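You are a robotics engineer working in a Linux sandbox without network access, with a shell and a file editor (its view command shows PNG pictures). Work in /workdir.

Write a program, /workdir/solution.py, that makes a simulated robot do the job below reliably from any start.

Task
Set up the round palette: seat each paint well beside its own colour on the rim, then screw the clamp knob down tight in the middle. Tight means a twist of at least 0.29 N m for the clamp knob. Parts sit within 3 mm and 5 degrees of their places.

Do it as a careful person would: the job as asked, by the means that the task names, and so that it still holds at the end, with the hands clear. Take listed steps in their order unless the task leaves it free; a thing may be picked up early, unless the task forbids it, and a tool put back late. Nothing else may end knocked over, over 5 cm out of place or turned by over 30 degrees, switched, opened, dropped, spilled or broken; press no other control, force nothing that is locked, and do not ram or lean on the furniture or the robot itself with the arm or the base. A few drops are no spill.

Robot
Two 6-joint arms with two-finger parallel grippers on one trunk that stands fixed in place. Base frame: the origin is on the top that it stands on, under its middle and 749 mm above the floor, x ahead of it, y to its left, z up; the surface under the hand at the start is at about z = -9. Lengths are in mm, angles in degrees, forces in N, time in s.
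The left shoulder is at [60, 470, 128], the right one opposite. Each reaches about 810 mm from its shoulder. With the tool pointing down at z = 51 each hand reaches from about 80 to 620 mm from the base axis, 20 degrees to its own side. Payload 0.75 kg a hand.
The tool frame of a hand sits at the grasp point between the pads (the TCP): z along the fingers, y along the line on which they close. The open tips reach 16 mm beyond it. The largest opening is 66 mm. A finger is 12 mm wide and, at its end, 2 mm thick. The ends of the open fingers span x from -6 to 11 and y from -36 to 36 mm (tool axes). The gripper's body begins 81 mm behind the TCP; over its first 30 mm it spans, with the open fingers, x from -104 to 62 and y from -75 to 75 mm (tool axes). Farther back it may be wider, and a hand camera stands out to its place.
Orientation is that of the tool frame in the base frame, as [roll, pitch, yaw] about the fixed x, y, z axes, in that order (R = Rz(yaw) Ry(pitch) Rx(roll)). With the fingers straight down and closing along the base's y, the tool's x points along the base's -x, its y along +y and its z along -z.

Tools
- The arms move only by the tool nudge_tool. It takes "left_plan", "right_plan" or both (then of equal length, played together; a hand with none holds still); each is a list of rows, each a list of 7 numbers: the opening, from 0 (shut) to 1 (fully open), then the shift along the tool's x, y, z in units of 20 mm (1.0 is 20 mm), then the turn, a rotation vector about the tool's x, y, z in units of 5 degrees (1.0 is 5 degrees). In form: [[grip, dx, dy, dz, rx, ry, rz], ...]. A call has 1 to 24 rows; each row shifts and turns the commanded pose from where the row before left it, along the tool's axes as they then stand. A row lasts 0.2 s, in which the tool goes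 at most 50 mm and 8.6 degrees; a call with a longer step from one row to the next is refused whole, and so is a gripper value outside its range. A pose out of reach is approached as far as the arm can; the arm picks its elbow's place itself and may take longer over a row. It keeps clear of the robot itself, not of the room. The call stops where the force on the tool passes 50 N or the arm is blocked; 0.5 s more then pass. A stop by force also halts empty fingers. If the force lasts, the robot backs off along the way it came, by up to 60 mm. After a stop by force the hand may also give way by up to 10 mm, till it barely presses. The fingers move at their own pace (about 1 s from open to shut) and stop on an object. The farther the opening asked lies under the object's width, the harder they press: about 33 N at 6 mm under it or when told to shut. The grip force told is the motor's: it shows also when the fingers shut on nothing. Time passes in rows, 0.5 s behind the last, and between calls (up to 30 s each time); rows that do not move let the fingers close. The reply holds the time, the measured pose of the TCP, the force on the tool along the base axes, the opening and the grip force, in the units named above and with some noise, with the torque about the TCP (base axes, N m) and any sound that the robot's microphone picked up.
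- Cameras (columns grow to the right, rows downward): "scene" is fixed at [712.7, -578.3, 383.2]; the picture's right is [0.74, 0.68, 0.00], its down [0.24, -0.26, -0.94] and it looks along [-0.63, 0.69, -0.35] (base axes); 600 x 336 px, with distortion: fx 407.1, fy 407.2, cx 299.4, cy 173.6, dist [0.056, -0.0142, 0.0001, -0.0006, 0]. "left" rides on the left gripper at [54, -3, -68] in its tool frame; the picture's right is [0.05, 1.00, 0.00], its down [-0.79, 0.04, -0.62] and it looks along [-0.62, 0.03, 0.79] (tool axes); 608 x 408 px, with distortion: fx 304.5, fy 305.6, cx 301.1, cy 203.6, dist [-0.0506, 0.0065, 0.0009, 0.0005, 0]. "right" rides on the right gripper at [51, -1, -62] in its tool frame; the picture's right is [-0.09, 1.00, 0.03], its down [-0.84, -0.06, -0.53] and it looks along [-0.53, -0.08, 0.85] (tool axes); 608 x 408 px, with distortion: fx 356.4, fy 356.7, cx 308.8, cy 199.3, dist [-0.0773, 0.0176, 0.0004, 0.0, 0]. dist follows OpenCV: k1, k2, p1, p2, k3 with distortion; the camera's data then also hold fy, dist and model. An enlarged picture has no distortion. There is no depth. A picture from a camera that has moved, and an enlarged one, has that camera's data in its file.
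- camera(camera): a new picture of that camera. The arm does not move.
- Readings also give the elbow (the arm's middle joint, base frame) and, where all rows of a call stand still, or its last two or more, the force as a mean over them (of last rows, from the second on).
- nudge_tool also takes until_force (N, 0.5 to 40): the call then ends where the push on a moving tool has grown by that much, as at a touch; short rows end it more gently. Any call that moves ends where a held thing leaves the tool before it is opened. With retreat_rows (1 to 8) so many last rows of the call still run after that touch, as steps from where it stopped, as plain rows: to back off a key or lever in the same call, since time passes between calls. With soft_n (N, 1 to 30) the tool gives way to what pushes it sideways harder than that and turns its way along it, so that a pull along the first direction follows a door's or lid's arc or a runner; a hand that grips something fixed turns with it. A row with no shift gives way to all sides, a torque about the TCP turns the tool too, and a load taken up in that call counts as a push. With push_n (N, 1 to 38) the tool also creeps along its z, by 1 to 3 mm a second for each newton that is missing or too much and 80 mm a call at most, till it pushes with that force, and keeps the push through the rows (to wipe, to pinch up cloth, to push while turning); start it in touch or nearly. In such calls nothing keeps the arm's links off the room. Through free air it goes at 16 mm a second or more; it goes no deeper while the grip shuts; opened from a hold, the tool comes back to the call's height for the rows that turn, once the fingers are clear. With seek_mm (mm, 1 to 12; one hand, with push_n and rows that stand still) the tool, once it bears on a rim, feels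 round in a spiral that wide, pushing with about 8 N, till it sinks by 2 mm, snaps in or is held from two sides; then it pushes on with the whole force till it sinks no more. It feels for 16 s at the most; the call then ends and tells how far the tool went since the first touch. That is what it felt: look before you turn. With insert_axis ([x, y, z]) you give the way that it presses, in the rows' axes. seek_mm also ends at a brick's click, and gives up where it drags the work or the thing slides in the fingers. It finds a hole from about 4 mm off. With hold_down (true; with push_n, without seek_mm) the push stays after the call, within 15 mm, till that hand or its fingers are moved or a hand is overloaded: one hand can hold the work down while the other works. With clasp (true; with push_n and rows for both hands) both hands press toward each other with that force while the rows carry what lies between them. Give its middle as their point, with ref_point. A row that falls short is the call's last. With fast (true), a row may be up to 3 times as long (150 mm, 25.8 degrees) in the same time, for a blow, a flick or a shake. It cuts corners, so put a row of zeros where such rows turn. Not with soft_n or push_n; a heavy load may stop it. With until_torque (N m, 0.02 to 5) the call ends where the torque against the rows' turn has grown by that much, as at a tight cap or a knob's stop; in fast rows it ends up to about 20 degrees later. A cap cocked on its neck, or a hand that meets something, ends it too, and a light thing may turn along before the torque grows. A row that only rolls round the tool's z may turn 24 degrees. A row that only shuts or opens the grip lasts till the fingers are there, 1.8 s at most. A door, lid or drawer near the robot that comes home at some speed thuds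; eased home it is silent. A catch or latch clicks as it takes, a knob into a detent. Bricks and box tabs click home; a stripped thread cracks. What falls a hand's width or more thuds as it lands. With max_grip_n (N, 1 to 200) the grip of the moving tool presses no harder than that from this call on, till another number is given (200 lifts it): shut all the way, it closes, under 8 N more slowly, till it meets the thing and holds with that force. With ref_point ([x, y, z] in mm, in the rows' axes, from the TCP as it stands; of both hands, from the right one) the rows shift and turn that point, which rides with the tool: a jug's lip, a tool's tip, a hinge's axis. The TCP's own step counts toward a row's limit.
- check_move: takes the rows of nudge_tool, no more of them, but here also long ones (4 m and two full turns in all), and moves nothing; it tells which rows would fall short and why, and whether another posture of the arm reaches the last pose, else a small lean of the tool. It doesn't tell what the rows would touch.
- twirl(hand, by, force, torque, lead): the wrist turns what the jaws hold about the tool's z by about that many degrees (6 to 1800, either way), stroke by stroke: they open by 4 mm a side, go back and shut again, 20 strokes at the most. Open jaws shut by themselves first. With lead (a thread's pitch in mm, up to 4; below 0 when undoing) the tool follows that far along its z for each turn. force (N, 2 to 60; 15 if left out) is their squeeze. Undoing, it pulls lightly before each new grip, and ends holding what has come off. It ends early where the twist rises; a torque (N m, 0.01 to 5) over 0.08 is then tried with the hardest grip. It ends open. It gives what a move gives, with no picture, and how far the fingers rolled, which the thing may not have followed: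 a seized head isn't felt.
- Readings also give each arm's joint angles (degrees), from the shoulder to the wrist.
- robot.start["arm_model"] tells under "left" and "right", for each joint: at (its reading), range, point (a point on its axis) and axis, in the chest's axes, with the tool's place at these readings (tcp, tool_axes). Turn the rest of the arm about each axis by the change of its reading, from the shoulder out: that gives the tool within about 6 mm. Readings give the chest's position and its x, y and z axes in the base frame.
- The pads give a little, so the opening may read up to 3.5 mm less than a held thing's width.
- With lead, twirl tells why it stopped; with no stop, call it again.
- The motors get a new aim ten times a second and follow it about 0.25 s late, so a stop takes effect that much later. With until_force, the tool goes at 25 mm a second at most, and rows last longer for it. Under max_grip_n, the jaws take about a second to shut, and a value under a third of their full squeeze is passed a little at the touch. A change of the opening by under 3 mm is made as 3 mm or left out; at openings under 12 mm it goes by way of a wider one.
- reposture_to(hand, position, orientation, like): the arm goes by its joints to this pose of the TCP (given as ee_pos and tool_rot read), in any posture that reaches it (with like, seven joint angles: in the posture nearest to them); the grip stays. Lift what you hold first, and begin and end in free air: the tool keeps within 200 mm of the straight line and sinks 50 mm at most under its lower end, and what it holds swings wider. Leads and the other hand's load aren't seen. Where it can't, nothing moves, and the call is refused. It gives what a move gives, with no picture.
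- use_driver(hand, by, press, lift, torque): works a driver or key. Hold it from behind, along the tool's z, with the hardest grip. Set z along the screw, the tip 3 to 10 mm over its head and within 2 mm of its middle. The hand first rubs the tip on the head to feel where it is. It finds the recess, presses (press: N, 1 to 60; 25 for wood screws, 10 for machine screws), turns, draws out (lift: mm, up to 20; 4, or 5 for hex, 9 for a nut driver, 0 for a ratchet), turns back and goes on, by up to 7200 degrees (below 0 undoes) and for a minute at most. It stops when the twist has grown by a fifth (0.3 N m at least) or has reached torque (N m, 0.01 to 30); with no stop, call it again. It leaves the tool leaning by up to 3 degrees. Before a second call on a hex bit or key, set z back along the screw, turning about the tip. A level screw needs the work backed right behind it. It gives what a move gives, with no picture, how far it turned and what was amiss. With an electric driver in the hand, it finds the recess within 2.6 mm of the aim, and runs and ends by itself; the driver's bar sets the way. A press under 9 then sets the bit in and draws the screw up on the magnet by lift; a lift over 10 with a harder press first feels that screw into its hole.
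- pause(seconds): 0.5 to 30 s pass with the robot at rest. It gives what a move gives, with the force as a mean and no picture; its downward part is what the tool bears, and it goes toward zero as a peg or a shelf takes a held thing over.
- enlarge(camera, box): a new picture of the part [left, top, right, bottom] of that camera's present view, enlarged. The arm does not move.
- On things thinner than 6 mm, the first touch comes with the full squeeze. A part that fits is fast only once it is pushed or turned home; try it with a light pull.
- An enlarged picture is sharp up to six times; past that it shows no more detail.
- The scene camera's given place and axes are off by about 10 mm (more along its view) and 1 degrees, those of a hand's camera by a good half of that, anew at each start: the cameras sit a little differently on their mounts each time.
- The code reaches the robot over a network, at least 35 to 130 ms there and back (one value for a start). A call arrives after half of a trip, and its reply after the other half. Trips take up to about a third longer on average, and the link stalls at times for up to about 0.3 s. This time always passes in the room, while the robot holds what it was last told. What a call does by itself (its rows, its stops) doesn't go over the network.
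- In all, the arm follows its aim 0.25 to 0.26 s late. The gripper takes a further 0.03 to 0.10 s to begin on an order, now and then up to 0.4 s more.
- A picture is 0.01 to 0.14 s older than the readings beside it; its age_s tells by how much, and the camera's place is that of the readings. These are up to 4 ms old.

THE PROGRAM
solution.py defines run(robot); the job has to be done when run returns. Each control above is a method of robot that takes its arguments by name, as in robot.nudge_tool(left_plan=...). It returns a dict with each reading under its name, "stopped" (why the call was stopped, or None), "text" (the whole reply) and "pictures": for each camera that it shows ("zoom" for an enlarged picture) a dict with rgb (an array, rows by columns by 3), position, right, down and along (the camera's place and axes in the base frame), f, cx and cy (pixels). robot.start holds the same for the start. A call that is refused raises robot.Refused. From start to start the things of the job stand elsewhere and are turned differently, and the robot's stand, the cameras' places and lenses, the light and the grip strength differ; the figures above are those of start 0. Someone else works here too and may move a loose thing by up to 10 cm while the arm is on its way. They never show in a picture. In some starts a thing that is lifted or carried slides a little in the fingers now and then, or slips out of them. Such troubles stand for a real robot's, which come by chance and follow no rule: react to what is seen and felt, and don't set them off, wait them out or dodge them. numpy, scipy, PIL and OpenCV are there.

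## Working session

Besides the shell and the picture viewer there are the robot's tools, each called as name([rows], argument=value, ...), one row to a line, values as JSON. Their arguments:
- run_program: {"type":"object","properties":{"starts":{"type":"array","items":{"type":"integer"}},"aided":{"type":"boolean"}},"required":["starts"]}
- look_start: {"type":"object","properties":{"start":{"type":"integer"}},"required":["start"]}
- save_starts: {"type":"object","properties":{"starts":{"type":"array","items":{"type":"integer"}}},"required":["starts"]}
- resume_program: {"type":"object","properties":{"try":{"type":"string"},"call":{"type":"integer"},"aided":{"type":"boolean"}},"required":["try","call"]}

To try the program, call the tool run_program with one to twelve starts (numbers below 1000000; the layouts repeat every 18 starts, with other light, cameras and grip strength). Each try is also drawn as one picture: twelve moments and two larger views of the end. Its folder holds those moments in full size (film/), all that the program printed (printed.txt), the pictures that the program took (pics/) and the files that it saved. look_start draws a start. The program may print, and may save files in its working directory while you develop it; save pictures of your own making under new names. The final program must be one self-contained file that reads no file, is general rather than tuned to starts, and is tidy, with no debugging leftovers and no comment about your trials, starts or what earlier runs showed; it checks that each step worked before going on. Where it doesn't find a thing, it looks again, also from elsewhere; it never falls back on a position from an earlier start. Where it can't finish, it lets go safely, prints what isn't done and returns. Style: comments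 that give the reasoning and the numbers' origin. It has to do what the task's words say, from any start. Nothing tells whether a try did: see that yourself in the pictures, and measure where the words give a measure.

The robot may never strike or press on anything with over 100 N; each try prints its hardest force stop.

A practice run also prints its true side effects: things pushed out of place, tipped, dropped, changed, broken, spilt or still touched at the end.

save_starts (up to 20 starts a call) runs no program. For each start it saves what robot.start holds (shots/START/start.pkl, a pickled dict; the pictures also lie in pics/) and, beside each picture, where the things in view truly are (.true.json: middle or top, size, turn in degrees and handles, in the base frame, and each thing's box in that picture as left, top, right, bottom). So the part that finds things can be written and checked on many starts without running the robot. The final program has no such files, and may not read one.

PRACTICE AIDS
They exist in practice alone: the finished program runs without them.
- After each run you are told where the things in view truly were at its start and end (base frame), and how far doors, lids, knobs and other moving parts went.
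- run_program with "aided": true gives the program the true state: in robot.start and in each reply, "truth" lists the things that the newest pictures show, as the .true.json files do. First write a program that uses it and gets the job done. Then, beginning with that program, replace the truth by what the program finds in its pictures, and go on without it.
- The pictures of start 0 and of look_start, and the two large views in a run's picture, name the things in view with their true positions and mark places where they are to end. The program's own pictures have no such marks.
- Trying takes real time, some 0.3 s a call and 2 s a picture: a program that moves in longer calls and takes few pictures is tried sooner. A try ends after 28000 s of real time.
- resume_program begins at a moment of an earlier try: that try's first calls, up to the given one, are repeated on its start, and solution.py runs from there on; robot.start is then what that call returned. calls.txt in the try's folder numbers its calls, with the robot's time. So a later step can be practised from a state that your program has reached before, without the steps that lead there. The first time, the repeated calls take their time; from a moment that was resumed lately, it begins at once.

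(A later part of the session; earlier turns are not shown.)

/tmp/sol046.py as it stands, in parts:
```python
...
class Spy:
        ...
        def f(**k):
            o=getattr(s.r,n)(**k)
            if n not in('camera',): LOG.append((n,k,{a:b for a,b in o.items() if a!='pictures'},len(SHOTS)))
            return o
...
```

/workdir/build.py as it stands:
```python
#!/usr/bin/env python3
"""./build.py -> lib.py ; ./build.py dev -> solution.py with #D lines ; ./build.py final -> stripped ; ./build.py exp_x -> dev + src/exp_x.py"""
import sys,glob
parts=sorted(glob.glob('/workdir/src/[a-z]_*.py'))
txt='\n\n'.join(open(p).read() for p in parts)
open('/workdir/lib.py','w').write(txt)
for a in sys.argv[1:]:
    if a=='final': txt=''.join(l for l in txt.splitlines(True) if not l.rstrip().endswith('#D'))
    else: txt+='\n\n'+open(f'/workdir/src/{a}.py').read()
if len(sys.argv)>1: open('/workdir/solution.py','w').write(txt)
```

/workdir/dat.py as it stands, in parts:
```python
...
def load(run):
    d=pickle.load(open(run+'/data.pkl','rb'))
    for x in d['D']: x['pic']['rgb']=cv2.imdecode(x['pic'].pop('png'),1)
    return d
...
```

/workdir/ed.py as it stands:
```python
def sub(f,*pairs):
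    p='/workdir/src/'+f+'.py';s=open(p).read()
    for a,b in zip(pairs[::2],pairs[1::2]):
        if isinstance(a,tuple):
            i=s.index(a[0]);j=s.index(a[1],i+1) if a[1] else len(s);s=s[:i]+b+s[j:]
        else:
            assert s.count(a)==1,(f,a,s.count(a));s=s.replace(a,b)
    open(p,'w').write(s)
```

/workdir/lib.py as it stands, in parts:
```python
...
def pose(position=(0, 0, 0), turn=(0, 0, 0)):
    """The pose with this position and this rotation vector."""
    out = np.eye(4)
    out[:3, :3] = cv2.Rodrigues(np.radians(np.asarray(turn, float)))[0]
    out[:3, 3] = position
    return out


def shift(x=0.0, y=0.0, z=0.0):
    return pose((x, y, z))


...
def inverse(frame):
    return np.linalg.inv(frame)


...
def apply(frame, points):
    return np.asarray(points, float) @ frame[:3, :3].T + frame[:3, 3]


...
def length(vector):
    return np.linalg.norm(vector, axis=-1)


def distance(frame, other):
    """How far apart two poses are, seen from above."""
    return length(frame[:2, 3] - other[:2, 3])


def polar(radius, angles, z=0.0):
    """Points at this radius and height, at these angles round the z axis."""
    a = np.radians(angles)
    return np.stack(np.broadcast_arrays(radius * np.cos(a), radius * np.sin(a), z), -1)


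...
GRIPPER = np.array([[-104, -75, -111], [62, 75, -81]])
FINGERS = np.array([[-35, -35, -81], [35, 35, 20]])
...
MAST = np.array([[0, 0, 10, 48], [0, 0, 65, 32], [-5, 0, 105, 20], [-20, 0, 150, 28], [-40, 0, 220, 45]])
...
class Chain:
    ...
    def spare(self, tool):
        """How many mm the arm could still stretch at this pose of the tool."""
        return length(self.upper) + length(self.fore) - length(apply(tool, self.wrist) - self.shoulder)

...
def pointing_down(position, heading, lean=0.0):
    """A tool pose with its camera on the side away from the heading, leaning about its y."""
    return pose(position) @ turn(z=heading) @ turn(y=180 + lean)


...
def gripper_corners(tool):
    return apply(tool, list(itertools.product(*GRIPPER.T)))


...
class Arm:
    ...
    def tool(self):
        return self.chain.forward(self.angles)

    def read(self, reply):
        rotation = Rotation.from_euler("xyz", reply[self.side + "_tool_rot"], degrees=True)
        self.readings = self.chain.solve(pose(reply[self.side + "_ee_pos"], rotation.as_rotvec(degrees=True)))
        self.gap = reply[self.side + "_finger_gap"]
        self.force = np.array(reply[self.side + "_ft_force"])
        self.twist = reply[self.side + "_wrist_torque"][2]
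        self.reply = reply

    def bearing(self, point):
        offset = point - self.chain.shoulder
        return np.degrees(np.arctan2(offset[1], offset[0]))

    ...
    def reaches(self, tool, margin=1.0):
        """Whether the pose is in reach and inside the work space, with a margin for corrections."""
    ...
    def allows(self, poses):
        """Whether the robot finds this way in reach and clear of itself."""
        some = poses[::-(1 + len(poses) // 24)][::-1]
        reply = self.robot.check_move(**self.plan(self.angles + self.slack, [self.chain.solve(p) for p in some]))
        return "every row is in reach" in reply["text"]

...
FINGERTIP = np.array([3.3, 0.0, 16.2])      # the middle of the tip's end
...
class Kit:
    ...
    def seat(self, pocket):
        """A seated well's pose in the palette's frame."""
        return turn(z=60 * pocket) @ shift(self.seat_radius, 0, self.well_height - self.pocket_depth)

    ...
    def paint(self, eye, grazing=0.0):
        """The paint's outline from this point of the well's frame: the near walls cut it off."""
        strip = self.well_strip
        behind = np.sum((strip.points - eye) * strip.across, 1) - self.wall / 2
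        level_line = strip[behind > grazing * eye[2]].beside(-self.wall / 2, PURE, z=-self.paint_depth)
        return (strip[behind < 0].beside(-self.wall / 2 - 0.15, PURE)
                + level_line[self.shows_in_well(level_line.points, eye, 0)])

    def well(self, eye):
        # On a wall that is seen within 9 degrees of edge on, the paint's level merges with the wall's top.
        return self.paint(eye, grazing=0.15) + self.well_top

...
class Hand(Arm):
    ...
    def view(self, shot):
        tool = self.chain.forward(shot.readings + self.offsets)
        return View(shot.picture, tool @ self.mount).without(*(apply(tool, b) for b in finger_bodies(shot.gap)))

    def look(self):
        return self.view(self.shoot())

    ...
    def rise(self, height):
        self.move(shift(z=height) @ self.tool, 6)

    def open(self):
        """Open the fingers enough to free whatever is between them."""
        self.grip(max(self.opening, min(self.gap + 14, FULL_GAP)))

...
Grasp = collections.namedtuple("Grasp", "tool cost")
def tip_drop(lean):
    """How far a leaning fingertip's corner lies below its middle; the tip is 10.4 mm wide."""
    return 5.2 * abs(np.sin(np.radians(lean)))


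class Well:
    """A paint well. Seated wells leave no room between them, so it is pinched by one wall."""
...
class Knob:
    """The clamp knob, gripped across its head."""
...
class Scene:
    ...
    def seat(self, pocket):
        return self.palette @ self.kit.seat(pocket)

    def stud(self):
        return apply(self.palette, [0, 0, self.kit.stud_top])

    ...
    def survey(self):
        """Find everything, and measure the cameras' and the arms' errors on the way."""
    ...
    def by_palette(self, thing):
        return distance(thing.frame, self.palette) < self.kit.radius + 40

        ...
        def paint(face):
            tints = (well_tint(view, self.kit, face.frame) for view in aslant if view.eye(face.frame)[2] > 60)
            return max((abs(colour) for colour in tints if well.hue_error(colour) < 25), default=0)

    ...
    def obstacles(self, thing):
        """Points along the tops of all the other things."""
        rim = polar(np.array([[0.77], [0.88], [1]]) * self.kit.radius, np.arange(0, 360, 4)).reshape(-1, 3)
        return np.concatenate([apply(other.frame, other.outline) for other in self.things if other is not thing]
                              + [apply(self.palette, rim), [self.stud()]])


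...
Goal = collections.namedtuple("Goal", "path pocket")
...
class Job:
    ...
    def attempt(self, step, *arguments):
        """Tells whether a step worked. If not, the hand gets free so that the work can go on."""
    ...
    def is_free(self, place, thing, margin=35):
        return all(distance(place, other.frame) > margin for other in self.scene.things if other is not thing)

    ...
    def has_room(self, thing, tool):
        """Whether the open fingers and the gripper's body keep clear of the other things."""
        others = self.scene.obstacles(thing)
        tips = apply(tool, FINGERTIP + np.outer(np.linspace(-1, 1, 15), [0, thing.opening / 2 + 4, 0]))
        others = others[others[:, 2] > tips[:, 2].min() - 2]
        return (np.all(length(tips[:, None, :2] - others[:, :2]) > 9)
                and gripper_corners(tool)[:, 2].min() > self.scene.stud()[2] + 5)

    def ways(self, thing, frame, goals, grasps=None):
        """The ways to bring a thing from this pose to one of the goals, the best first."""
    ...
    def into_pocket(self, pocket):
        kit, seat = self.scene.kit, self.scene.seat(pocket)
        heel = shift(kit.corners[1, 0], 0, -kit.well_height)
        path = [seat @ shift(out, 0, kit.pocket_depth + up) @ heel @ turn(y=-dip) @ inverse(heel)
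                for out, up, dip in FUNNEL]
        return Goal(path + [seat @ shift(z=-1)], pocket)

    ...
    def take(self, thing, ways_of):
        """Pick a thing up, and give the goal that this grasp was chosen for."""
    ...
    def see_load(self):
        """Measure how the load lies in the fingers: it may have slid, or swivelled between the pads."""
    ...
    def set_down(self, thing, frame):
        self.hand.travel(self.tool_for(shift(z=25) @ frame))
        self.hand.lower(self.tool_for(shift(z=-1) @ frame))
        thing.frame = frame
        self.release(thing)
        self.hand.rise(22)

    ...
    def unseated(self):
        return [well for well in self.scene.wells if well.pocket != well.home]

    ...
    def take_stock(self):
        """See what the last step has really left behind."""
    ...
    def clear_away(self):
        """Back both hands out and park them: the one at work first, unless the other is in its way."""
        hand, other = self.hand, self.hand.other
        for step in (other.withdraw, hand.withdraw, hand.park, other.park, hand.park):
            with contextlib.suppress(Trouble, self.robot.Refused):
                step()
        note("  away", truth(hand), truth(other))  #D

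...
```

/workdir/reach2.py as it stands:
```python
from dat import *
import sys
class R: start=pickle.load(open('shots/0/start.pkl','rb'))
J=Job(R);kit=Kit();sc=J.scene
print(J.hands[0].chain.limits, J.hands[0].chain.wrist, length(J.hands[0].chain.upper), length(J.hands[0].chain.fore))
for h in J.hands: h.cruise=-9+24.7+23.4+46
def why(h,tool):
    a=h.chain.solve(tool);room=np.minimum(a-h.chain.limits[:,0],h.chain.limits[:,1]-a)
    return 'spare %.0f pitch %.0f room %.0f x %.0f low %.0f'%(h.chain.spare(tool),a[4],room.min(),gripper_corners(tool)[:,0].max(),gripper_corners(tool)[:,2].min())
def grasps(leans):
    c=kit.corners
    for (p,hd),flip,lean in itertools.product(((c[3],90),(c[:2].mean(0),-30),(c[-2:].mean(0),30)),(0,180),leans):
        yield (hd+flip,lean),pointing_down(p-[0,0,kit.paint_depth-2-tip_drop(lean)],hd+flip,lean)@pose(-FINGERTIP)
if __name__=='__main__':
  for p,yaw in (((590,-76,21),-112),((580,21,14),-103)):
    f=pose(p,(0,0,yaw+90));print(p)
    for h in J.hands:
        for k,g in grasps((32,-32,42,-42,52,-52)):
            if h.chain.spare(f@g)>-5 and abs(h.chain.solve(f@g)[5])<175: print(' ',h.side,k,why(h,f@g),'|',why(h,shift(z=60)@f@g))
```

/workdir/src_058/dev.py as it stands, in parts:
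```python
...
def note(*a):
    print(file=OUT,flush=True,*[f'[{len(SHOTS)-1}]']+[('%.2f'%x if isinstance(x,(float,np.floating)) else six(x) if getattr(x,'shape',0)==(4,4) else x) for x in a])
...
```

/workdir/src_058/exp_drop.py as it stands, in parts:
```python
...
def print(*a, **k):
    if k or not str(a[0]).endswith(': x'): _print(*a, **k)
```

```bash
cd /workdir && cat > reach3.py <<'E'
from reach2 import *
def ok(h,t,low,m):
    return h.reaches(t) and h.reaches(shift(z=62)@t,m) and gripper_corners(t)[:,2].min()>-9+low
def gr(leans,skews):
    c=kit.corners
    for (p,hd),flip,lean,sk in itertools.product(((c[3],90),(c[:2].mean(0),-30),(c[-2:].mean(0),30)),(0,180),leans,skews):
        yield pointing_down(p-[0,0,kit.paint_depth-2-tip_drop(lean)],hd+flip+sk,lean)@pose(-FINGERTIP)
S={'42':(list(gr((32,42),(0,))),1),'42s15':(list(gr((32,42),(0,15,-15))),1),'42s15m0':(list(gr((32,42),(0,15,-15))),0),'42s12,24':(list(gr((42,),(0,12,-12,24,-24))),1),'44s12,24':(list(gr((44,),(0,12,-12,24,-24))),1),'44m0':(list(gr((44,),(0,12,-12,24,-24))),0)}
for p in ((575,0),(600,0),(620,0),(575,50),(600,50),(620,50),(600,100),(620,100),(600,150),(640,100),(620,200)):
    print(p,*['%s:%3.0f%%'%(n,100*np.mean([any(h.chain.spare(f@g)>10 and ok(h,f@g,12,m) for h in J.hands for g in G) for f in (pose((*p,14),(0,0,yaw)) for yaw in range(0,360,10))])) for n,(G,m) in S.items()])
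E
python3 reach3.py | tail -11; python3 - <<'E'
# how far from the base axis did things end that someone else moved?
import glob,re
print(open('/workdir/slips.py').read()[:600])
E
```

```text
(575, 0) 42:100% 42s15:100% 42s15m0:100% 42s12,24:100% 44s12,24:100% 44m0:100%
(600, 0) 42: 83% 42s15:100% 42s15m0:100% 42s12,24:100% 44s12,24:100% 44m0:100%
(620, 0) 42: 31% 42s15: 69% 42s15m0: 86% 42s12,24: 64% 44s12,24: 86% 44m0:100%
(575, 50) 42: 89% 42s15:100% 42s15m0:100% 42s12,24:100% 44s12,24:100% 44m0:100%
(600, 50) 42: 69% 42s15:100% 42s15m0:100% 42s12,24:100% 44s12,24:100% 44m0:100%
(620, 50) 42: 56% 42s15: 86% 42s15m0: 89% 42s12,24:100% 44s12,24:100% 44m0:100%
(600, 100) 42: 89% 42s15:100% 42s15m0:100% 42s12,24:100% 44s12,24:100% 44m0:100%
(620, 100) 42: 78% 42s15:100% 42s15m0:100% 42s12,24:100% 44s12,24:100% 44m0:100%
(600, 150) 42: 94% 42s15:100% 42s15m0:100% 42s12,24:100% 44s12,24:100% 44m0:100%
(640, 100) 42: 53% 42s15: 86% 42s15m0: 89% 42s12,24:100% 44s12,24:100% 44m0:100%
(620, 200) 42: 89% 42s15:100% 42s15m0:100% 42s12,24:100% 44s12,24:100% 44m0:100%
#!/usr/bin/env python3
import pickle,glob,sys,numpy as np
for pat in sys.argv[1:]:
  for d in sorted(glob.glob(f'runs/{pat}*')):
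    try: D=pickle.load(open(d+'/dbg.pkl','rb'))
    except Exception: continue
    L=[x for x in D['log'] if x[0]!='check_move']
    for i,(n,k,o,s) in enumerate(L):
        if o.get('stopped') and 'left the tool' in o['stopped']:
            side='left' if 'left_plan' in k else 'right'
            j=i
            while j>0 and L[j-1][2].get(side+'_finger_gap') is not None and L[j-1][1].get(side+'_plan',[[0]])[0][0]==0: j-=1
            print(d[5:],s,side,'rows',len(
```

```bash
cd /workdir && python3 - <<'E'
from ed import sub
sub('g_things',('''    def grasps(self):
        """The curved wall is free''','''    def toppled_grasps'''),'''    def grasps(self, leans=(0, 12, -12, 22, -22, 32), skews=(0,)):
        """The curved wall is free in any pocket. A side wall and a lean serve to reach farther.

        Beyond a lean of -22 the camera is too low to see the paint. Fingers that come at a skew
        to the wall turn the well into line as they shut.
        """
        corners = self.kit.corners
        walls = ((corners[3], 90, 0), (corners[:2].mean(0), -30, 25), (corners[-2:].mean(0), 30, 25))
        for (point, heading, cost), flip, lean, skew in itertools.product(walls, (0, 180), leans, skews):
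            depth = self.kit.paint_depth - 2 - tip_drop(lean)       # the tips stay 2 mm over the paint
            yield Grasp(pointing_down(point - [0, 0, depth], heading + flip + skew, lean) @ pose(-FINGERTIP),
                        cost + abs(lean) + 2 * abs(skew))

''')
sub('i_job',('''        others = self.scene.obstacles(thing)''','''    def ways(self'''),'''        others, body = self.scene.obstacles(thing), gripper_corners(tool)
        tips = apply(tool, FINGERTIP + np.outer(np.linspace(-1, 1, 15), [0, thing.opening / 2 + 4, 0]))

        def clear(points, beside, above):
            offsets = points[:, None] - others
            return np.all((length(offsets[..., :2]) > beside) | (offsets[..., 2] > above))

        # No part of the body is farther than 115 mm from one of its corners.
        return clear(tips, 9, 2) and clear(body, 115, 5) and body[:, 2].min() > self.scene.table + TRAY_RIM

''',
'''        """The ways home; after them, those to a stopover from which a fresh grasp gets it there."""
''','''        """The ways home; then those to a stopover from which a fresh grasp gets it there; then those nearer."""
''',
'''self.ways(well, well.frame, useful))
''','''self.ways(well, well.frame, useful))
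        yield from (way._replace(cost=way.cost + 200) for way in self.ways_nearer(well))

    def ways_nearer(self, well):
        """The ways to draw a far well 6 cm towards a shoulder, leaning as steeply as the gripper's body allows."""
        scene, place = self.scene, well.frame[:3, 3]
        if any(hand.chain.spare(pointing_down(place, 0)) > 0 for hand in self.hands):
            return []
        spots = (pose(polar(-60, hand.bearing(place))) @ well.frame for hand in self.hands)
        goals = [Goal([spot], None) for spot in spots if self.is_free(spot, well, 70) and not scene.by_palette(spot)]
        return self.ways(well, well.frame, goals, well.grasps((32, 42), (0, 12, -12, 24, -24)))
''',
'''                hand.rise(25)
                self.see_load()
                return goal''','''                hand.rise(25)
                return goal''',
'''once that is in view."""
''','''once that is in view."""
        self.see_load()
''')
sub('h_scene','''    def by_palette(self, thing):
        return distance(thing.frame, self.palette)''','''    def by_palette(self, frame):
        return distance(frame, self.palette)''','self.by_palette(thing)))','self.by_palette(thing.frame)))',
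'''if self.by_palette(thing):      # there''','''if self.by_palette(thing.frame):    # there''',
'''stands on a tray
''','''stands on a tray
TRAY_RIM = 14.0     # the height of a tray's rim
''')
E
./build.py; python3 - <<'E'
import pickle
L=pickle.load(open('/workdir/layouts.pkl','rb'))
print(sorted({t['size'][2] for T in L.values() for n,t in T.items() if 'tray' in n}) if isinstance(L,dict) else sorted({t['size'][2] for T in L for n,t in T.items() if 'tray' in n}))
E
grep -n "def has_room" -A16 lib.py; grep -n "def grasps" -A16 lib.py | head -20
cat > reach4.py <<'E'
from reach2 import *
import lib;lib.note=lib.mark=lambda *a:0
sc.table=-9
for p in ((180,0),(250,0),(290,0),(330,0),(360,0),(390,0),(360,80),(130,0),(100,60)):
    out={}
    for yaw in range(0,360,15):
        sc.palette=pose((*p,15.7),(0,0,yaw));w=Well(kit,pose((250,-250,19)),1);sc.knob=Knob(kit,pose((200,-350,-3)))
        others=[Well(kit,sc.seat(k),1) for k in range(1,6)]
        for name,le,oth in (('new',(0,12,-12,22,-22,32),[]),('with-32',(0,12,-12,22,-22,32,-32),[]),('new last',(0,12,-12,22,-22,32),others),('-32 last',(0,12,-12,22,-22,32,-32),others)):
            sc.wells=[w]+oth;path=J.into_pocket(0).path
            def fine(h,g):
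                t=[q@g.tool for q in path];t.append(shift(z=max(0,h.cruise-t[0][2,3]))@t[0]);return all(map(h.reaches,t)) and J.has_room(w,t[-2])
            out.setdefault(name,[]).append(any(fine(h,g) for g in w.grasps(le) for h in J.hands))
    print(p,{k:'%.0f'%(100*np.mean(v)) for k,v in out.items()})
E
python3 reach4.py | tail -9
```

```text
[12.0, 13.0, 14.0]
1442:    def has_room(self, thing, tool):
1443-        """Whether the open fingers and the gripper's body keep clear of the other things."""
1444-        others, body = self.scene.obstacles(thing), gripper_corners(tool)
1445-        tips = apply(tool, FINGERTIP + np.outer(np.linspace(-1, 1, 15), [0, thing.opening / 2 + 4, 0]))
1446-
1447-        def clear(points, beside, above):
1448-            offsets = points[:, None] - others
1449-            return np.all((length(offsets[..., :2]) > beside) | (offsets[..., 2] > above))
1450-
1451-        # No part of the body is farther than 115 mm from one of its corners.
1452-        return clear(tips, 9, 2) and clear(body, 115, 5) and body[:, 2].min() > self.scene.table + TRAY_RIM
1453-
1454-    def ways(self, thing, frame, goals, grasps=None):
1455-        """The ways to bring a thing from this pose to one of the goals, the best first."""
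1456-        def strain(hand, grasp, path):
1457-            tools = [place @ grasp.tool for place in path]
1458-            tools.append(shift(z=max(0, hand.cruise - tools[0][2, 3])) @ tools[0])
1027:    def grasps(self, leans=(0, 12, -12, 22, -22, 32), skews=(0,)):
1028-        """The curved wall is free in any pocket. A side wall and a lean serve to reach farther.
1029-
1030-        Beyond a lean of -22 the camera is too low to see the paint. Fingers that come at a skew
1031-        to the wall turn the well into line as they shut.
1032-        """
1033-        corners = self.kit.corners
1034-        walls = ((corners[3], 90, 0), (corners[:2].mean(0), -30, 25), (corners[-2:].mean(0), 30, 25))
1035-        for (point, heading, cost), flip, lean, skew in itertools.product(walls, (0, 180), leans, skews):
1036-            depth = self.kit.paint_depth - 2 - tip_drop(lean)       # the tips stay 2 mm over the paint
1037-            yield Grasp(pointing_down(point - [0, 0, depth], heading + flip + skew, lean) @ pose(-FINGERTIP),
1038-                        cost + abs(lean) + 2 * abs(skew))
1039-
1040-    def toppled_grasps(self):
1041-        """On its side it is taken from above, between its base and its brim, by its top third."""
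1042-        tips = apply(self.frame, [0, 0, -self.height / 2])
1043-        tips[2] = apply(self.frame, self.body)[:, 2].max() - 17
--
1089:    def grasps(self):
1090-        for heading, lean in itertools.product(range(0, 360, 30), (0, 12, -12, 22, -22, 32, -32)):
(180, 0) {'new': '100', 'with-32': '100', 'new last': '100', '-32 last': '100'}
(250, 0) {'new': '100', 'with-32': '100', 'new last': '100', '-32 last': '100'}
(290, 0) {'new': '100', 'with-32': '100', 'new last': '100', '-32 last': '100'}
(330, 0) {'new': '100', 'with-32': '100', 'new last': '100', '-32 last': '100'}
(360, 0) {'new': '100', 'with-32': '100', 'new last': '100', '-32 last': '100'}
(390, 0) {'new': '100', 'with-32': '100', 'new last': '100', '-32 last': '100'}
(360, 80) {'new': '100', 'with-32': '100', 'new last': '100', '-32 last': '100'}
(130, 0) {'new': '100', 'with-32': '100', 'new last': '79', '-32 last': '79'}
(100, 60) {'new': '92', 'with-32': '92', 'new last': '79', '-32 last': '79'}
```

```bash
cd /workdir && python3 - <<'E'
from ed import sub
sub('h_scene','''TRAY_RIM = 14.0     # the height of a tray's rim
''','')
sub('i_job','''        others, body = self.scene.obstacles(thing), gripper_corners(tool)
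''','''        others = self.scene.obstacles(thing)
''','''        # No part of the body is farther than 115 mm from one of its corners.
        return clear(tips, 9, 2) and clear(body, 115, 5) and body[:, 2].min() > self.scene.table + TRAY_RIM
''','''        # No part of the body is farther than 115 mm from its nearest corner.
        return clear(tips, 9, 2) and clear(gripper_corners(tool), 115, 5)
''','''towards a shoulder, leaning as steeply as the gripper's body allows."""
''','''towards a shoulder. Leaning by 42 degrees, the gripper clears a tray."""
''')
E
cat > src/exp_far.py <<'E'
def _run(robot):
    job = Job(robot); sc = job.scene
    rng = np.random.default_rng(int(abs(robot.start['left_ee_pos'][0] * 10 + robot.start['right_ee_pos'][1] * 1000)))
    job.clear_away(); sc.survey()
    def tr(w):
        return [(x['centre'], x['yaw'], x['tilt']) for x in job.hand.reply.get('truth', []) if w.name.split()[1] in x['name']]
    def put_far(w):
        def ways(w):
            goals = [Goal([pose((rng.uniform(595, 620), rng.uniform(-110, 110), sc.table + w.height), (0, 0, rng.uniform(0, 360)))], None) for _ in range(12)]
            return job.ways(w, w.frame, goals, w.grasps((42,)))
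        goal = job.take(w, ways); job.see_load(); job.set_down(w, goal.path[-1]); job.hand.look(); note('FAR', w.name, goal.path[-1], tr(w))
    def fetch(w, skew):
        old = w.grasps
        w.grasps = lambda *a: old((42,), (skew, -skew))
        try: goal = job.take(w, job.ways_nearer)
        finally: del w.grasps
        job.set_down(w, goal.path[-1]); note('NEAR', skew, w.name, goal.path[-1], tr(w))
    def go():
        job.attempt(job.move_well); job.take_stock()
        for skew in (24, 12, 24, 0):
            w = max(job.unseated(), key=lambda w: w.frame[0, 3])
            job.attempt(put_far, w); job.lost = w; job.take_stock()
            job.attempt(fetch, w, skew); job.take_stock()
            for _ in range(4):
                if w.pocket != w.home: job.attempt(job.move_well); job.take_stock()
    job.attempt(go)
    job.clear_away()
E
awk 'length>120 && !/#D/' src/[a-i]_*.py; ./build.py; ./build.py dev exp_far
```

```text
(no output)
```

run_program(starts=[55,57,58], aided=true)

```text
start 55: the program ran to its end; ended at 659 s after 415 calls; force stops 0; side effects: none; picture: runs/060_start55/film.png
truly, at the start (base frame, mm): round palette middle [240.0, 13.0, 22.0], turned -31.0 degrees; scarlet paint well middle [334.0, 159.0, 14.0], turned 102.0 degrees; gamboge paint well middle [327.0, 300.0, 14.0], turned -47.0 degrees; lemon yellow paint well middle [269.0, -235.0, 14.0], turned -109.0 degrees; phthalo blue paint well middle [158.0, -174.0, 14.0], turned 19.0 degrees; ultramarine paint well middle [227.0, 241.0, 14.0], turned -14.0 degrees; permanent rose paint well middle [162.0, -278.0, 14.0], turned -50.0 degrees; clamp knob middle [163.0, -362.0, 9.0], turned 11.0 degrees; well tray middle [295.0, 245.0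, 3.0], turned -114.0 degrees; knob tray middle [199.0, -214.0, 3.0], turned -103.0 degrees
truly, at the end (base frame, mm): round palette middle [240.0, 13.0, 22.0], turned -31.0 degrees; scarlet paint well middle [280.0, 35.0, 25.0], turned -62.0 degrees; gamboge paint well middle [280.0, -11.0, 25.0], turned -121.0 degrees; lemon yellow paint well middle [240.0, -33.0, 25.0], turned 179.0 degrees; phthalo blue paint well middle [201.0, -9.0, 25.0], turned 119.0 degrees; ultramarine paint well middle [201.0, 37.0, 25.0], turned 59.0 degrees; permanent rose paint well middle [241.0, 59.0, 25.0], turned -1.0 degrees; clamp knob middle [163.0, -362.0, 9.0], turned 11.0 degrees; well tray middle [294.0, 245.0, 3.0], turned -114.0 degrees; knob tray middle [199.0, -214.0, 3.0], turned -103.0 degrees
Setback: neither hand can bring the scarlet well from [336.0 156.0] to its place
Setback: neither hand can bring the scarlet well from [333.0 157.0] to its place
Setback: neither hand can bring the gamboge well from [610.0  71.0] to its place
Setback: neither hand can bring the lemon yellow well from [ 266.0 -234.0] to its place
Setback: neither hand can bring the lemon yellow well from [ 263.0 -232.0] to its place

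start 57: the program crashed; ended at 412 s after 306 calls; force stops 0; side effects: none; picture: runs/060_start57/film.png
truly, at the start (base frame, mm): round palette middle [198.0, 23.0, 22.0], turned -80.0 degrees; scarlet paint well middle [154.0, -166.0, 15.0], turned -76.0 degrees; gamboge paint well middle [112.0, 245.0, 15.0], turned 98.0 degrees; lemon yellow paint well middle [424.0, -150.0, 9.0], turned -130.0 degrees; phthalo blue paint well middle [273.0, 209.0, 15.0], turned 28.0 degrees; ultramarine paint well middle [169.0, 312.0, 15.0], turned 43.0 degrees; permanent rose paint well middle [272.0, -248.0, 15.0], turned 21.0 degrees; clamp knob middle [198.0, -274.0, 16.0], turned -117.0 degrees; knob tray middle [254.0, -197.0, 4.0], turned -82.0 degrees; well tray middle [173.0, 262.0, 4.0], turned -90.0 degrees
truly, at the end (base frame, mm): round palette middle [198.0, 23.0, 22.0], turned -80.0 degrees; scarlet paint well middle [241.0, 8.0, 25.0], turned -110.0 degrees; gamboge paint well middle [206.0, -22.0, 25.0], turned -169.0 degrees; lemon yellow paint well middle [163.0, -6.0, 25.0], turned 130.0 degrees; phthalo blue paint well middle [154.0, 39.0, 25.0], turned 70.0 degrees; ultramarine paint well middle [190.0, 68.0, 25.0], turned 11.0 degrees; permanent rose paint well middle [233.0, 53.0, 25.0], turned -50.0 degrees; clamp knob middle [198.0, -274.0, 16.0], turned -117.0 degrees; knob tray middle [254.0, -197.0, 4.0], turned -82.0 degrees; well tray middle [173.0, 262.0, 4.0], turned -90.0 degrees
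Setback: neither hand can bring the lemon yellow well from [ 423.0 -154.0] to its place
Setback: neither hand can bring the lemon yellow well from [ 424.0 -156.0] to its place
Setback: neither hand can bring the scarlet well from [ 158.0 -171.0] to its place
Setback: neither hand can bring the scarlet well from [ 154.0 -172.0] to its place
Traceback (most recent call last):
  File "solution.py", line 1967, in run
    try: _run(Spy(robot))
         ~~~~^^^^^^^^^^^^
  File "solution.py", line 2001, in _run
    job.attempt(go)
    ~~~~~~~~~~~^^^^
  File "solution.py", line 1410, in attempt
    step(*arguments)
    ~~~~^^^^^^^^^^^^
  File "solution.py", line 1996, in go
    w = max(job.unseated(), key=lambda w: w.frame[0, 3])
ValueError: max() iterable argument is empty

start 58: the program ran to its end; ended at 623 s after 404 calls; force stops 0; side effects: none; picture: runs/060_start58/film.png
truly, at the start (base frame, mm): round palette middle [232.0, -62.0, 19.0], turned -106.0 degrees; scarlet paint well middle [191.0, -231.0, 13.0], turned -156.0 degrees; gamboge paint well middle [226.0, 135.0, 13.0], turned 101.0 degrees; lemon yellow paint well middle [317.0, -240.0, 13.0], turned -7.0 degrees; phthalo blue paint well middle [278.0, 225.0, 13.0], turned 153.0 degrees; ultramarine paint well middle [256.0, -315.0, 13.0], turned -5.0 degrees; permanent rose paint well middle [304.0, 132.0, 13.0], turned -43.0 degrees; clamp knob middle [181.0, -329.0, 14.0], turned 144.0 degrees; knob tray middle [258.0, -275.0, 3.0], turned -87.0 degrees; well tray middle [286.0, 178.0, 3.0], turned -89.0 degrees
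truly, at the end (base frame, mm): round palette middle [233.0, -61.0, 19.0], turned -106.0 degrees; scarlet paint well middle [261.0, -90.0, 22.0], turned -135.0 degrees; gamboge paint well middle [222.0, -100.0, 22.0], turned 164.0 degrees; lemon yellow paint well middle [192.0, -72.0, 22.0], turned 105.0 degrees; phthalo blue paint well middle [204.0, -31.0, 22.0], turned 44.0 degrees; ultramarine paint well middle [244.0, -21.0, 22.0], turned -16.0 degrees; permanent rose paint well middle [273.0, -51.0, 22.0], turned -76.0 degrees; clamp knob middle [181.0, -329.0, 14.0], turned 144.0 degrees; knob tray middle [258.0, -275.0, 3.0], turned -87.0 degrees; well tray middle [286.0, 178.0, 3.0], turned -90.0 degrees
Setback: neither hand can bring the lemon yellow well from [612.0 -19.0] to its place
Setback: neither hand can bring the lemon yellow well from [612.0 -19.0] to its place
Setback: neither hand can bring the lemon yellow well from [612.0 -20.0] to its place
Setback: neither hand can bring the lemon yellow well from [612.0 -20.0] to its place
Setback: neither hand can bring the lemon yellow well from [611.0 -20.0] to its place
Setback: neither hand can bring the lemon yellow well from [611.0 -20.0] to its place
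Setback: neither hand can bring the lemon yellow well from [612.0 -19.0] to its place
Setback: neither hand can bring the lemon yellow well from [612.0 -19.0] to its place
Setback: neither hand can bring the lemon yellow well from [611.0 -20.0] to its place
Setback: neither hand can bring the lemon yellow well from [611.0 -20.0] to its place
Setback: neither hand can bring the lemon yellow well from [611.0 -20.0] to its place
Setback: neither hand can bring the lemon yellow well from [611.0 -20.0] to its place
Setback: neither hand can bring the lemon yellow well from [612.0 -19.0] to its place
Setback: neither hand can bring the lemon yellow well from [601.0 -61.0] to its place
```

```bash
cd /workdir && for r in runs/060_*; do echo == $r; grep  "FAR\|TROUBLE\|NEAR\|==" $r/notes.txt | sed 's/\[[^]]*\] lean/lean/' | cut -c1-130 | head -40; done
```

```text
== runs/060_start55
[17] == the permanent rose well right 26.22 lean 0.00 pocket 1 spare 358.62 43.80
[26] TROUBLE neither hand can bring the scarlet well from [336.0 156.0] to its place
[28] TROUBLE neither hand can bring the scarlet well from [333.0 157.0] to its place
[30] == the ultramarine well left 3.11 lean 0.00 pocket 2 spare 317.06 150.51
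[39] == the scarlet well left 2.10 lean 0.00 pocket 0 spare 191.54 102.49
[49] == the gamboge well left 47.30 lean 42.00 pocket None spare 404.86 74.06
[53] FAR the gamboge well [608.8  70.5  18.4   0.0   0.0  63.4] [([610.0, 77.0, 8.0], -28.0, 0)]
[55] TROUBLE neither hand can bring the gamboge well from [610.0  71.0] to its place
[57] == the gamboge well left 269.77 lean 32.00 pocket None spare 35.40 94.92
[60] == the gamboge well left 153.51 lean 22.00 pocket None spare 47.02 149.46
[63] == the gamboge well left 3.50 lean 0.00 pocket 5 spare 182.74 47.91
[72] TROUBLE neither hand can bring the lemon yellow well from [ 266.0 -234.0] to its place
[74] TROUBLE neither hand can bring the lemon yellow well from [ 263.0 -232.0] to its place
[76] == the lemon yellow well right 2.09 lean 0.00 pocket 4 spare 267.13 139.72
[86] == the phthalo blue well right 45.89 lean 42.00 pocket None spare 325.08 77.37
[90] FAR the phthalo blue well [595.2 -81.7  18.4   0.0   0.0 157.7] [([597.0, -77.0, 8.0], 66.0, 0)]
[92] == the phthalo blue well right 46.48 lean 42.00 pocket None spare 77.27 136.71
[94] NEAR 0 the phthalo blue well [ 547.3 -113.8   17.3    0.0    0.0  156.1] [([550.0, -110.0, 8.0], 62.0, 0)]
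[95] == the phthalo blue well right 19.71 lean 12.00 pocket 3 spare 42.36 156.86
== runs/060_start57
[17] == the ultramarine well left 26.18 lean 0.00 pocket 2 spare 369.17 157.06
[26] TROUBLE neither hand can bring the lemon yellow well from [ 423.0 -154.0] to its place
[28] TROUBLE neither hand can bring the lemon yellow well from [ 424.0 -156.0] to its place
[30] == the permanent rose well right 14.24 lean 0.00 pocket 1 spare 272.67 29.10
[41] == the phthalo blue well left 4.73 lean 0.00 pocket 3 spare 265.67 156.74
[45] == the phthalo blue well left 4.76 lean 0.00 pocket 3 spare 355.10 156.74
[55] == the lemon yellow well right 3.35 lean 0.00 pocket 4 spare 106.47 140.51
[65] TROUBLE neither hand can bring the scarlet well from [ 158.0 -171.0] to its place
[67] TROUBLE neither hand can bring the scarlet well from [ 154.0 -172.0] to its place
[69] == the gamboge well left 2.09 lean 0.00 pocket 5 spare 340.61 50.88
[78] == the scarlet well right 0.54 lean 0.00 pocket 0 spare 259.81 80.64
== runs/060_start58
[17] == the gamboge well right 25.57 lean 22.00 pocket 4 spare 54.96 187.08
[26] == the lemon yellow well right 54.54 lean 42.00 pocket None spare 129.05 40.44
[30] FAR the lemon yellow well [611.3 -21.5  19.1   0.0   0.0 -66.0] [([602.0, -19.0, 7.0], -154.0, 0)]
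[32] TROUBLE neither hand can bring the lemon yellow well from [612.0 -19.0] to its place
[34] == the permanent rose well left 12.47 lean 12.00 pocket 0 spare 219.33 65.98
[43] == the ultramarine well right 2.64 lean 0.00 pocket 1 spare 313.69 83.87
[53] == the phthalo blue well left 1.92 lean 0.00 pocket 2 spare 250.03 88.01
[62] == the scarlet well right 1.00 lean 0.00 pocket 5 spare 320.10 159.24
[71] TROUBLE neither hand can bring the lemon yellow well from [612.0 -19.0] to its place
[73] TROUBLE neither hand can bring the lemon yellow well from [612.0 -20.0] to its place
[75] TROUBLE neither hand can bring the lemon yellow well from [612.0 -20.0] to its place
[77] TROUBLE neither hand can bring the lemon yellow well from [611.0 -20.0] to its place
[79] TROUBLE neither hand can bring the lemon yellow well from [611.0 -20.0] to its place
[81] TROUBLE neither hand can bring the lemon yellow well from [612.0 -19.0] to its place
[83] TROUBLE neither hand can bring the lemon yellow well from [612.0 -19.0] to its place
[85] TROUBLE neither hand can bring the lemon yellow well from [611.0 -20.0] to its place
[87] TROUBLE neither hand can bring the lemon yellow well from [611.0 -20.0] to its place
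[89] TROUBLE neither hand can bring the lemon yellow well from [611.0 -20.0] to its place
[91] TROUBLE neither hand can bring the lemon yellow well from [611.0 -20.0] to its place
[93] TROUBLE neither hand can bring the lemon yellow well from [612.0 -19.0] to its place
[95] == the lemon yellow well right 54.11 lean 42.00 pocket None spare 39.83 45.84
[99] FAR the lemon yellow well [599.3 -62.9  19.1  -0.0  -0.0 -94.9] [([592.0, -60.0, 7.0], 177.0, 0)]
[101] TROUBLE neither hand can bring the lemon yellow well from [601.0 -61.0] to its place
[103] == the lemon yellow well right 47.69 lean 32.00 pocket 3 spare 23.71 81.03
```

```bash
cd /workdir && cat > reach5.py <<'E'
from reach2 import *
import lib;lib.note=lib.mark=lambda *a:0
from multiprocessing import Pool
sc.table=-4;sc.palette=pose((232,-62,20));sc.knob=Knob(kit,pose((200,-350,-3)))
for h in J.hands: h.cruise=sc.stud()[2]+46
def cover(p):
    r=[]
    for yaw in range(0,360,15):
        w=Well(kit,pose((*p,19),(0,0,yaw)),1);sc.wells=[w];r.append(bool(J.ways_nearer(w)))
    return '%s %.0f'%(p,100*np.mean(r))
if __name__=='__main__':
    if len(sys.argv)>1:
        w=Well(kit,pose((612,-19,19),(0,0,-66)),1);sc.wells=[w]
        for h in J.hands:
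            for g in w.grasps((42,),(0,12,-12,24,-24)):
                t=w.frame@g.tool
                if h.chain.spare(t)>10: print(h.side,g.cost,why(h,t),'|',why(h,shift(z=60)@t),'|',why(h,pose(polar(-60,h.bearing(t[:3,3])))@t))
    print(*Pool(2).map(cover,((560,0),(580,0),(600,0),(612,0),(625,0),(580,50),(600,50),(615,50),(630,50),(590,100),(610,100),(630,100),(600,180),(630,180))),sep=' | ')
E
python3 reach5.py 1 | tail -n +7
```

```text
right 42 spare 39 pitch 35 room 16 x 632 low 16 | spare 31 pitch 42 room 20 x 632 low 76 | spare 99 pitch 24 room 29 x 585 low 16
right 66 spare 44 pitch 30 room -2 x 648 low 16 | spare 36 pitch 39 room -2 x 648 low 76 | spare 104 pitch 19 room 0 x 601 low 16
right 66 spare 26 pitch 44 room 13 x 616 low 16 | spare 19 pitch 52 room 16 x 616 low 76 | spare 86 pitch 33 room 27 x 569 low 16
right 90 spare 41 pitch 33 room 17 x 663 low 16 | spare 33 pitch 41 room 15 x 663 low 76 | spare 101 pitch 22 room 28 x 615 low 16
right 91 spare 28 pitch 48 room 13 x 658 low 16 | spare 20 pitch 55 room 16 x 658 low 76 | spare 87 pitch 38 room 27 x 611 low 16
right 115 spare 44 pitch 37 room 18 x 647 low 16 | spare 36 pitch 44 room 22 x 647 low 76 | spare 104 pitch 27 room 30 x 601 low 16
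(560, 0) 100 | (580, 0) 96 | (600, 0) 75 | (612, 0) 58 | (625, 0) 17 | (580, 50) 100 | (600, 50) 88 | (615, 50) 83 | (630, 50) 83 | (590, 100) 100 | (610, 100) 100 | (630, 100) 100 | (600, 180) 100 | (630, 180) 100
```

```bash
cd /workdir && python3 - <<'E'
from ed import sub
sub('i_job',('''
        def clear(points, beside''','''    def ways(self'''),'''        high = others[others[:, 2] > tips[:, 2].min() - 2]
        return np.all(length(tips[:, None, :2] - high[:, :2]) > 9) and clearances(tool, GRIPPER, others).min() > 12

''')
sub('b_arm',('def mast_clearance','def gripper_corners'),'''def clearances(tool, box, points):
    """How far the points lie outside a box that rides with the tool."""
    points = apply(inverse(tool), points)
    return length(points - np.clip(points, *box))


def mast_clearance(tool):
    return min(np.min(clearances(tool, box, MAST[:, :3]) - MAST[:, 3]) for box in (GRIPPER, FINGERS))


''')
E
./build.py; grep -n "def has_room" -A8 lib.py;python3 reach5.py | tail -n +7
```

```text
1446:    def has_room(self, thing, tool):
1447-        """Whether the open fingers and the gripper's body keep clear of the other things."""
1448-        others = self.scene.obstacles(thing)
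1449-        tips = apply(tool, FINGERTIP + np.outer(np.linspace(-1, 1, 15), [0, thing.opening / 2 + 4, 0]))
1450-        high = others[others[:, 2] > tips[:, 2].min() - 2]
1451-        return np.all(length(tips[:, None, :2] - high[:, :2]) > 9) and clearances(tool, GRIPPER, others).min() > 12
1452-
1453-    def ways(self, thing, frame, goals, grasps=None):
1454-        """The ways to bring a thing from this pose to one of the goals, the best first."""
(560, 0) 100 | (580, 0) 100 | (600, 0) 100 | (612, 0) 96 | (625, 0) 42 | (580, 50) 100 | (600, 50) 100 | (615, 50) 100 | (630, 50) 83 | (590, 100) 100 | (610, 100) 100 | (630, 100) 100 | (600, 180) 100 | (630, 180) 100
```

```bash
cd /workdir && python3 - <<'E'
from ed import sub
sub('exp_far','rng.uniform(595, 620)','rng.uniform(575, 605)','for _ in range(12)]','for _ in range(60)]',
'''            w = max(job.unseated(), key=lambda w: w.frame[0, 3])
''','''            w = max(job.unseated(), key=lambda w: len(job.ways(w, w.frame, [Goal([w.frame], None)], w.grasps((42,)))))
''','''                if w.pocket != w.home: job.attempt(job.move_well); job.take_stock()
''','''                job.urgency = lambda x: x is w
                if w.pocket != w.home: job.attempt(job.move_well); job.take_stock()
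''','(24, 12, 24, 0)','(24, 12, 24, 24)')
E
./build.py dev exp_far
```

```text
(no output)
```

run_program(starts=[55,57,58], aided=true)

```text
start 55: the program ran to its end; ended at 710 s after 467 calls; force stops 0; side effects: none; picture: runs/061_start55/film.png
truly, at the start (base frame, mm): round palette middle [240.0, 13.0, 22.0], turned -31.0 degrees; scarlet paint well middle [334.0, 159.0, 14.0], turned 102.0 degrees; gamboge paint well middle [327.0, 300.0, 14.0], turned -47.0 degrees; lemon yellow paint well middle [269.0, -235.0, 14.0], turned -109.0 degrees; phthalo blue paint well middle [158.0, -174.0, 14.0], turned 19.0 degrees; ultramarine paint well middle [227.0, 241.0, 14.0], turned -14.0 degrees; permanent rose paint well middle [162.0, -278.0, 14.0], turned -50.0 degrees; clamp knob middle [163.0, -362.0, 9.0], turned 11.0 degrees; well tray middle [295.0, 245.0, 3.0], turned -114.0 degrees; knob tray middle [199.0, -214.0, 3.0], turned -103.0 degrees
truly, at the end (base frame, mm): round palette middle [240.0, 13.0, 22.0], turned -31.0 degrees; scarlet paint well middle [280.0, 36.0, 25.0], turned -61.0 degrees; gamboge paint well middle [280.0, -11.0, 25.0], turned -122.0 degrees; lemon yellow paint well middle [240.0, -32.0, 25.0], turned 179.0 degrees; phthalo blue paint well middle [201.0, -9.0, 25.0], turned 119.0 degrees; permanent rose paint well middle [241.0, 58.0, 25.0], turned -1.0 degrees; clamp knob middle [163.0, -362.0, 9.0], turned 11.0 degrees; well tray middle [294.0, 245.0, 3.0], turned -114.0 degrees; knob tray middle [199.0, -214.0, 3.0], turned -103.0 degrees
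Setback: neither hand can bring the gamboge well from [666.0 113.0] to its place

start 57: the program ran to its end; ended at 844 s after 514 calls; force stops 0; side effects: none; picture: runs/061_start57/film.png
truly, at the start (base frame, mm): round palette middle [198.0, 23.0, 22.0], turned -80.0 degrees; scarlet paint well middle [154.0, -166.0, 15.0], turned -76.0 degrees; gamboge paint well middle [112.0, 245.0, 15.0], turned 98.0 degrees; lemon yellow paint well middle [424.0, -150.0, 9.0], turned -130.0 degrees; phthalo blue paint well middle [273.0, 209.0, 15.0], turned 28.0 degrees; ultramarine paint well middle [169.0, 312.0, 15.0], turned 43.0 degrees; permanent rose paint well middle [272.0, -248.0, 15.0], turned 21.0 degrees; clamp knob middle [198.0, -274.0, 16.0], turned -117.0 degrees; knob tray middle [254.0, -197.0, 4.0], turned -82.0 degrees; well tray middle [173.0, 262.0, 4.0], turned -90.0 degrees
truly, at the end (base frame, mm): round palette middle [198.0, 23.0, 22.0], turned -80.0 degrees; scarlet paint well middle [241.0, 8.0, 25.0], turned -110.0 degrees; gamboge paint well middle [207.0, -23.0, 25.0], turned -169.0 degrees; lemon yellow paint well middle [424.0, -150.0, 9.0], turned -130.0 degrees; phthalo blue paint well middle [154.0, 38.0, 25.0], turned 70.0 degrees; ultramarine paint well middle [189.0, 68.0, 25.0], turned 11.0 degrees; permanent rose paint well middle [233.0, 52.0, 25.0], turned -51.0 degrees; clamp knob middle [198.0, -274.0, 16.0], turned -117.0 degrees; well tray middle [174.0, 262.0, 4.0], turned -90.0 degrees; knob tray middle [254.0, -197.0, 4.0], turned -82.0 degrees; sample pan tin middle [267.0, -711.0, 6.0], turned -51.0 degrees
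Setback: neither hand can bring the permanent rose well from [598.0 -66.0] to its place
Setback: the phthalo blue well was elsewhere each time that the hand got there
Setback: neither hand can bring the scarlet well from [587.0 -94.0] to its place

start 58: the program ran to its end; ended at 713 s after 480 calls; force stops 0; side effects: none; picture: runs/061_start58/film.png
truly, at the start (base frame, mm): round palette middle [232.0, -62.0, 19.0], turned -106.0 degrees; scarlet paint well middle [191.0, -231.0, 13.0], turned -156.0 degrees; gamboge paint well middle [226.0, 135.0, 13.0], turned 101.0 degrees; lemon yellow paint well middle [317.0, -240.0, 13.0], turned -7.0 degrees; phthalo blue paint well middle [278.0, 225.0, 13.0], turned 153.0 degrees; ultramarine paint well middle [256.0, -315.0, 13.0], turned -5.0 degrees; permanent rose paint well middle [304.0, 132.0, 13.0], turned -43.0 degrees; clamp knob middle [181.0, -329.0, 14.0], turned 144.0 degrees; knob tray middle [258.0, -275.0, 3.0], turned -87.0 degrees; well tray middle [286.0, 178.0, 3.0], turned -89.0 degrees
truly, at the end (base frame, mm): round palette middle [233.0, -61.0, 19.0], turned -106.0 degrees; scarlet paint well middle [191.0, -231.0, 13.0], turned -156.0 degrees; gamboge paint well middle [222.0, -99.0, 22.0], turned 164.0 degrees; lemon yellow paint well middle [193.0, -71.0, 22.0], turned 104.0 degrees; phthalo blue paint well middle [204.0, -31.0, 22.0], turned 44.0 degrees; ultramarine paint well middle [244.0, -20.0, 22.0], turned -16.0 degrees; permanent rose paint well middle [273.0, -50.0, 22.0], turned -77.0 degrees; clamp knob middle [181.0, -329.0, 14.0], turned 144.0 degrees; knob tray middle [258.0, -275.0, 3.0], turned -87.0 degrees; well tray middle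 [286.0, 178.0, 3.0], turned -89.0 degrees
```

```bash
cd /workdir && for r in runs/061_*; do echo == $r; grep  "FAR\|TROUBLE\|NEAR" $r/notes.txt | sed 's/\[[^]]*\] lean/lean/' | cut -c1-130 | head -40; done
```

```text
== runs/061_start55
[31] FAR the gamboge well [579.4  92.8  19.1   0.0   0.0 108.7] [([581.0, 98.0, 8.0], 17.0, 0)]
[36] TROUBLE neither hand can bring the gamboge well from [666.0 113.0] to its place
[56] FAR the phthalo blue well [576.2 -62.6  19.1   0.0   0.0 176.1] [([577.0, -59.0, 8.0], 85.0, 0)]
[60] NEAR 12 the phthalo blue well [528.6 -97.3  17.9   0.0   0.0 174.6] [([529.0, -101.0, 8.0], 67.0, 0)]
[75] FAR the lemon yellow well [587.7 -83.3  19.1   0.0   0.0 -89.2] [([591.0, -81.0, 8.0], -179.0, 0)]
[79] NEAR 24 the lemon yellow well [547.3 -39.3  18.4   0.0   0.0 -88.9] [([539.0, -39.0, 8.0], -149.0, 0)]
[95] FAR the scarlet well [592.6  53.2  19.1   0.0   0.0 -32.0] [([595.0, 59.0, 8.0], -122.0, 0)]
[99] NEAR 24 the scarlet well [550.1  11.2  19.4   0.0   0.0 -32.4] [([548.0, 20.0, 8.0], -145.0, 0)]
== runs/061_start57
[31] FAR the permanent rose well [598.9 -66.8  21.1   0.0   0.0 119.0] [([601.0, -59.0, 9.0], 28.0, 0)]
[33] TROUBLE neither hand can bring the permanent rose well from [598.0 -66.0] to its place
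[57] FAR the phthalo blue well [ 582.0   49.4   21.1   -0.0   -0.0 -104.6] [([584.0, 60.0, 9.0], 168.0, 0)]
[69] TROUBLE the phthalo blue well was elsewhere each time that the hand got there
[87] FAR the scarlet well [587.5 -94.7  21.1   0.0   0.0 -71.1] [([588.0, -89.0, 9.0], -161.0, 0)]
[89] TROUBLE neither hand can bring the scarlet well from [587.0 -94.0] to its place
[110] FAR the gamboge well [583.6  98.1  21.1   0.0   0.0 154.9] [([583.0, 111.0, 9.0], 66.0, 0)]
[114] NEAR 24 the gamboge well [536.0 134.8  21.5   0.0   0.0 156.2] [([537.0, 155.0, 9.0], 96.0, 0)]
== runs/061_start58
[34] FAR the phthalo blue well [583.8 101.8  19.2   0.0   0.0  76.4] [([579.0, 99.0, 7.0], -16.0, 0)]
[38] NEAR 24 the phthalo blue well [535.7 134.7  18.7   0.0   0.0  73.7] [([537.0, 133.0, 7.0], -2.0, 0)]
[53] FAR the ultramarine well [ 583.5 -101.2   19.2   -0.0   -0.0 -106.8] [([576.0, -98.0, 7.0], 166.0, 0)]
[57] NEAR 12 the ultramarine well [ 536.3 -132.6   20.2   -0.0   -0.0 -104.4] [([523.0, -131.0, 7.0], -176.0, 0)]
[72] FAR the lemon yellow well [576.0 -35.6  19.2   0.0   0.0 -39.6] [([566.0, -34.0, 7.0], -127.0, 0)]
[82] NEAR 24 the lemon yellow well [529.2 -73.4  20.2   0.0   0.0 -37.7] [([527.0, -80.0, 7.0], -151.0, 0)]
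[97] FAR the permanent rose well [581.1 102.3  19.2   0.0   0.0  78.6] [([577.0, 101.0, 7.0], -11.0, 0)]
[101] NEAR 24 the permanent rose well [534.5 137.0  18.3   0.0   0.0  78.6] [([536.0, 137.0, 7.0], 6.0, 0)]
```

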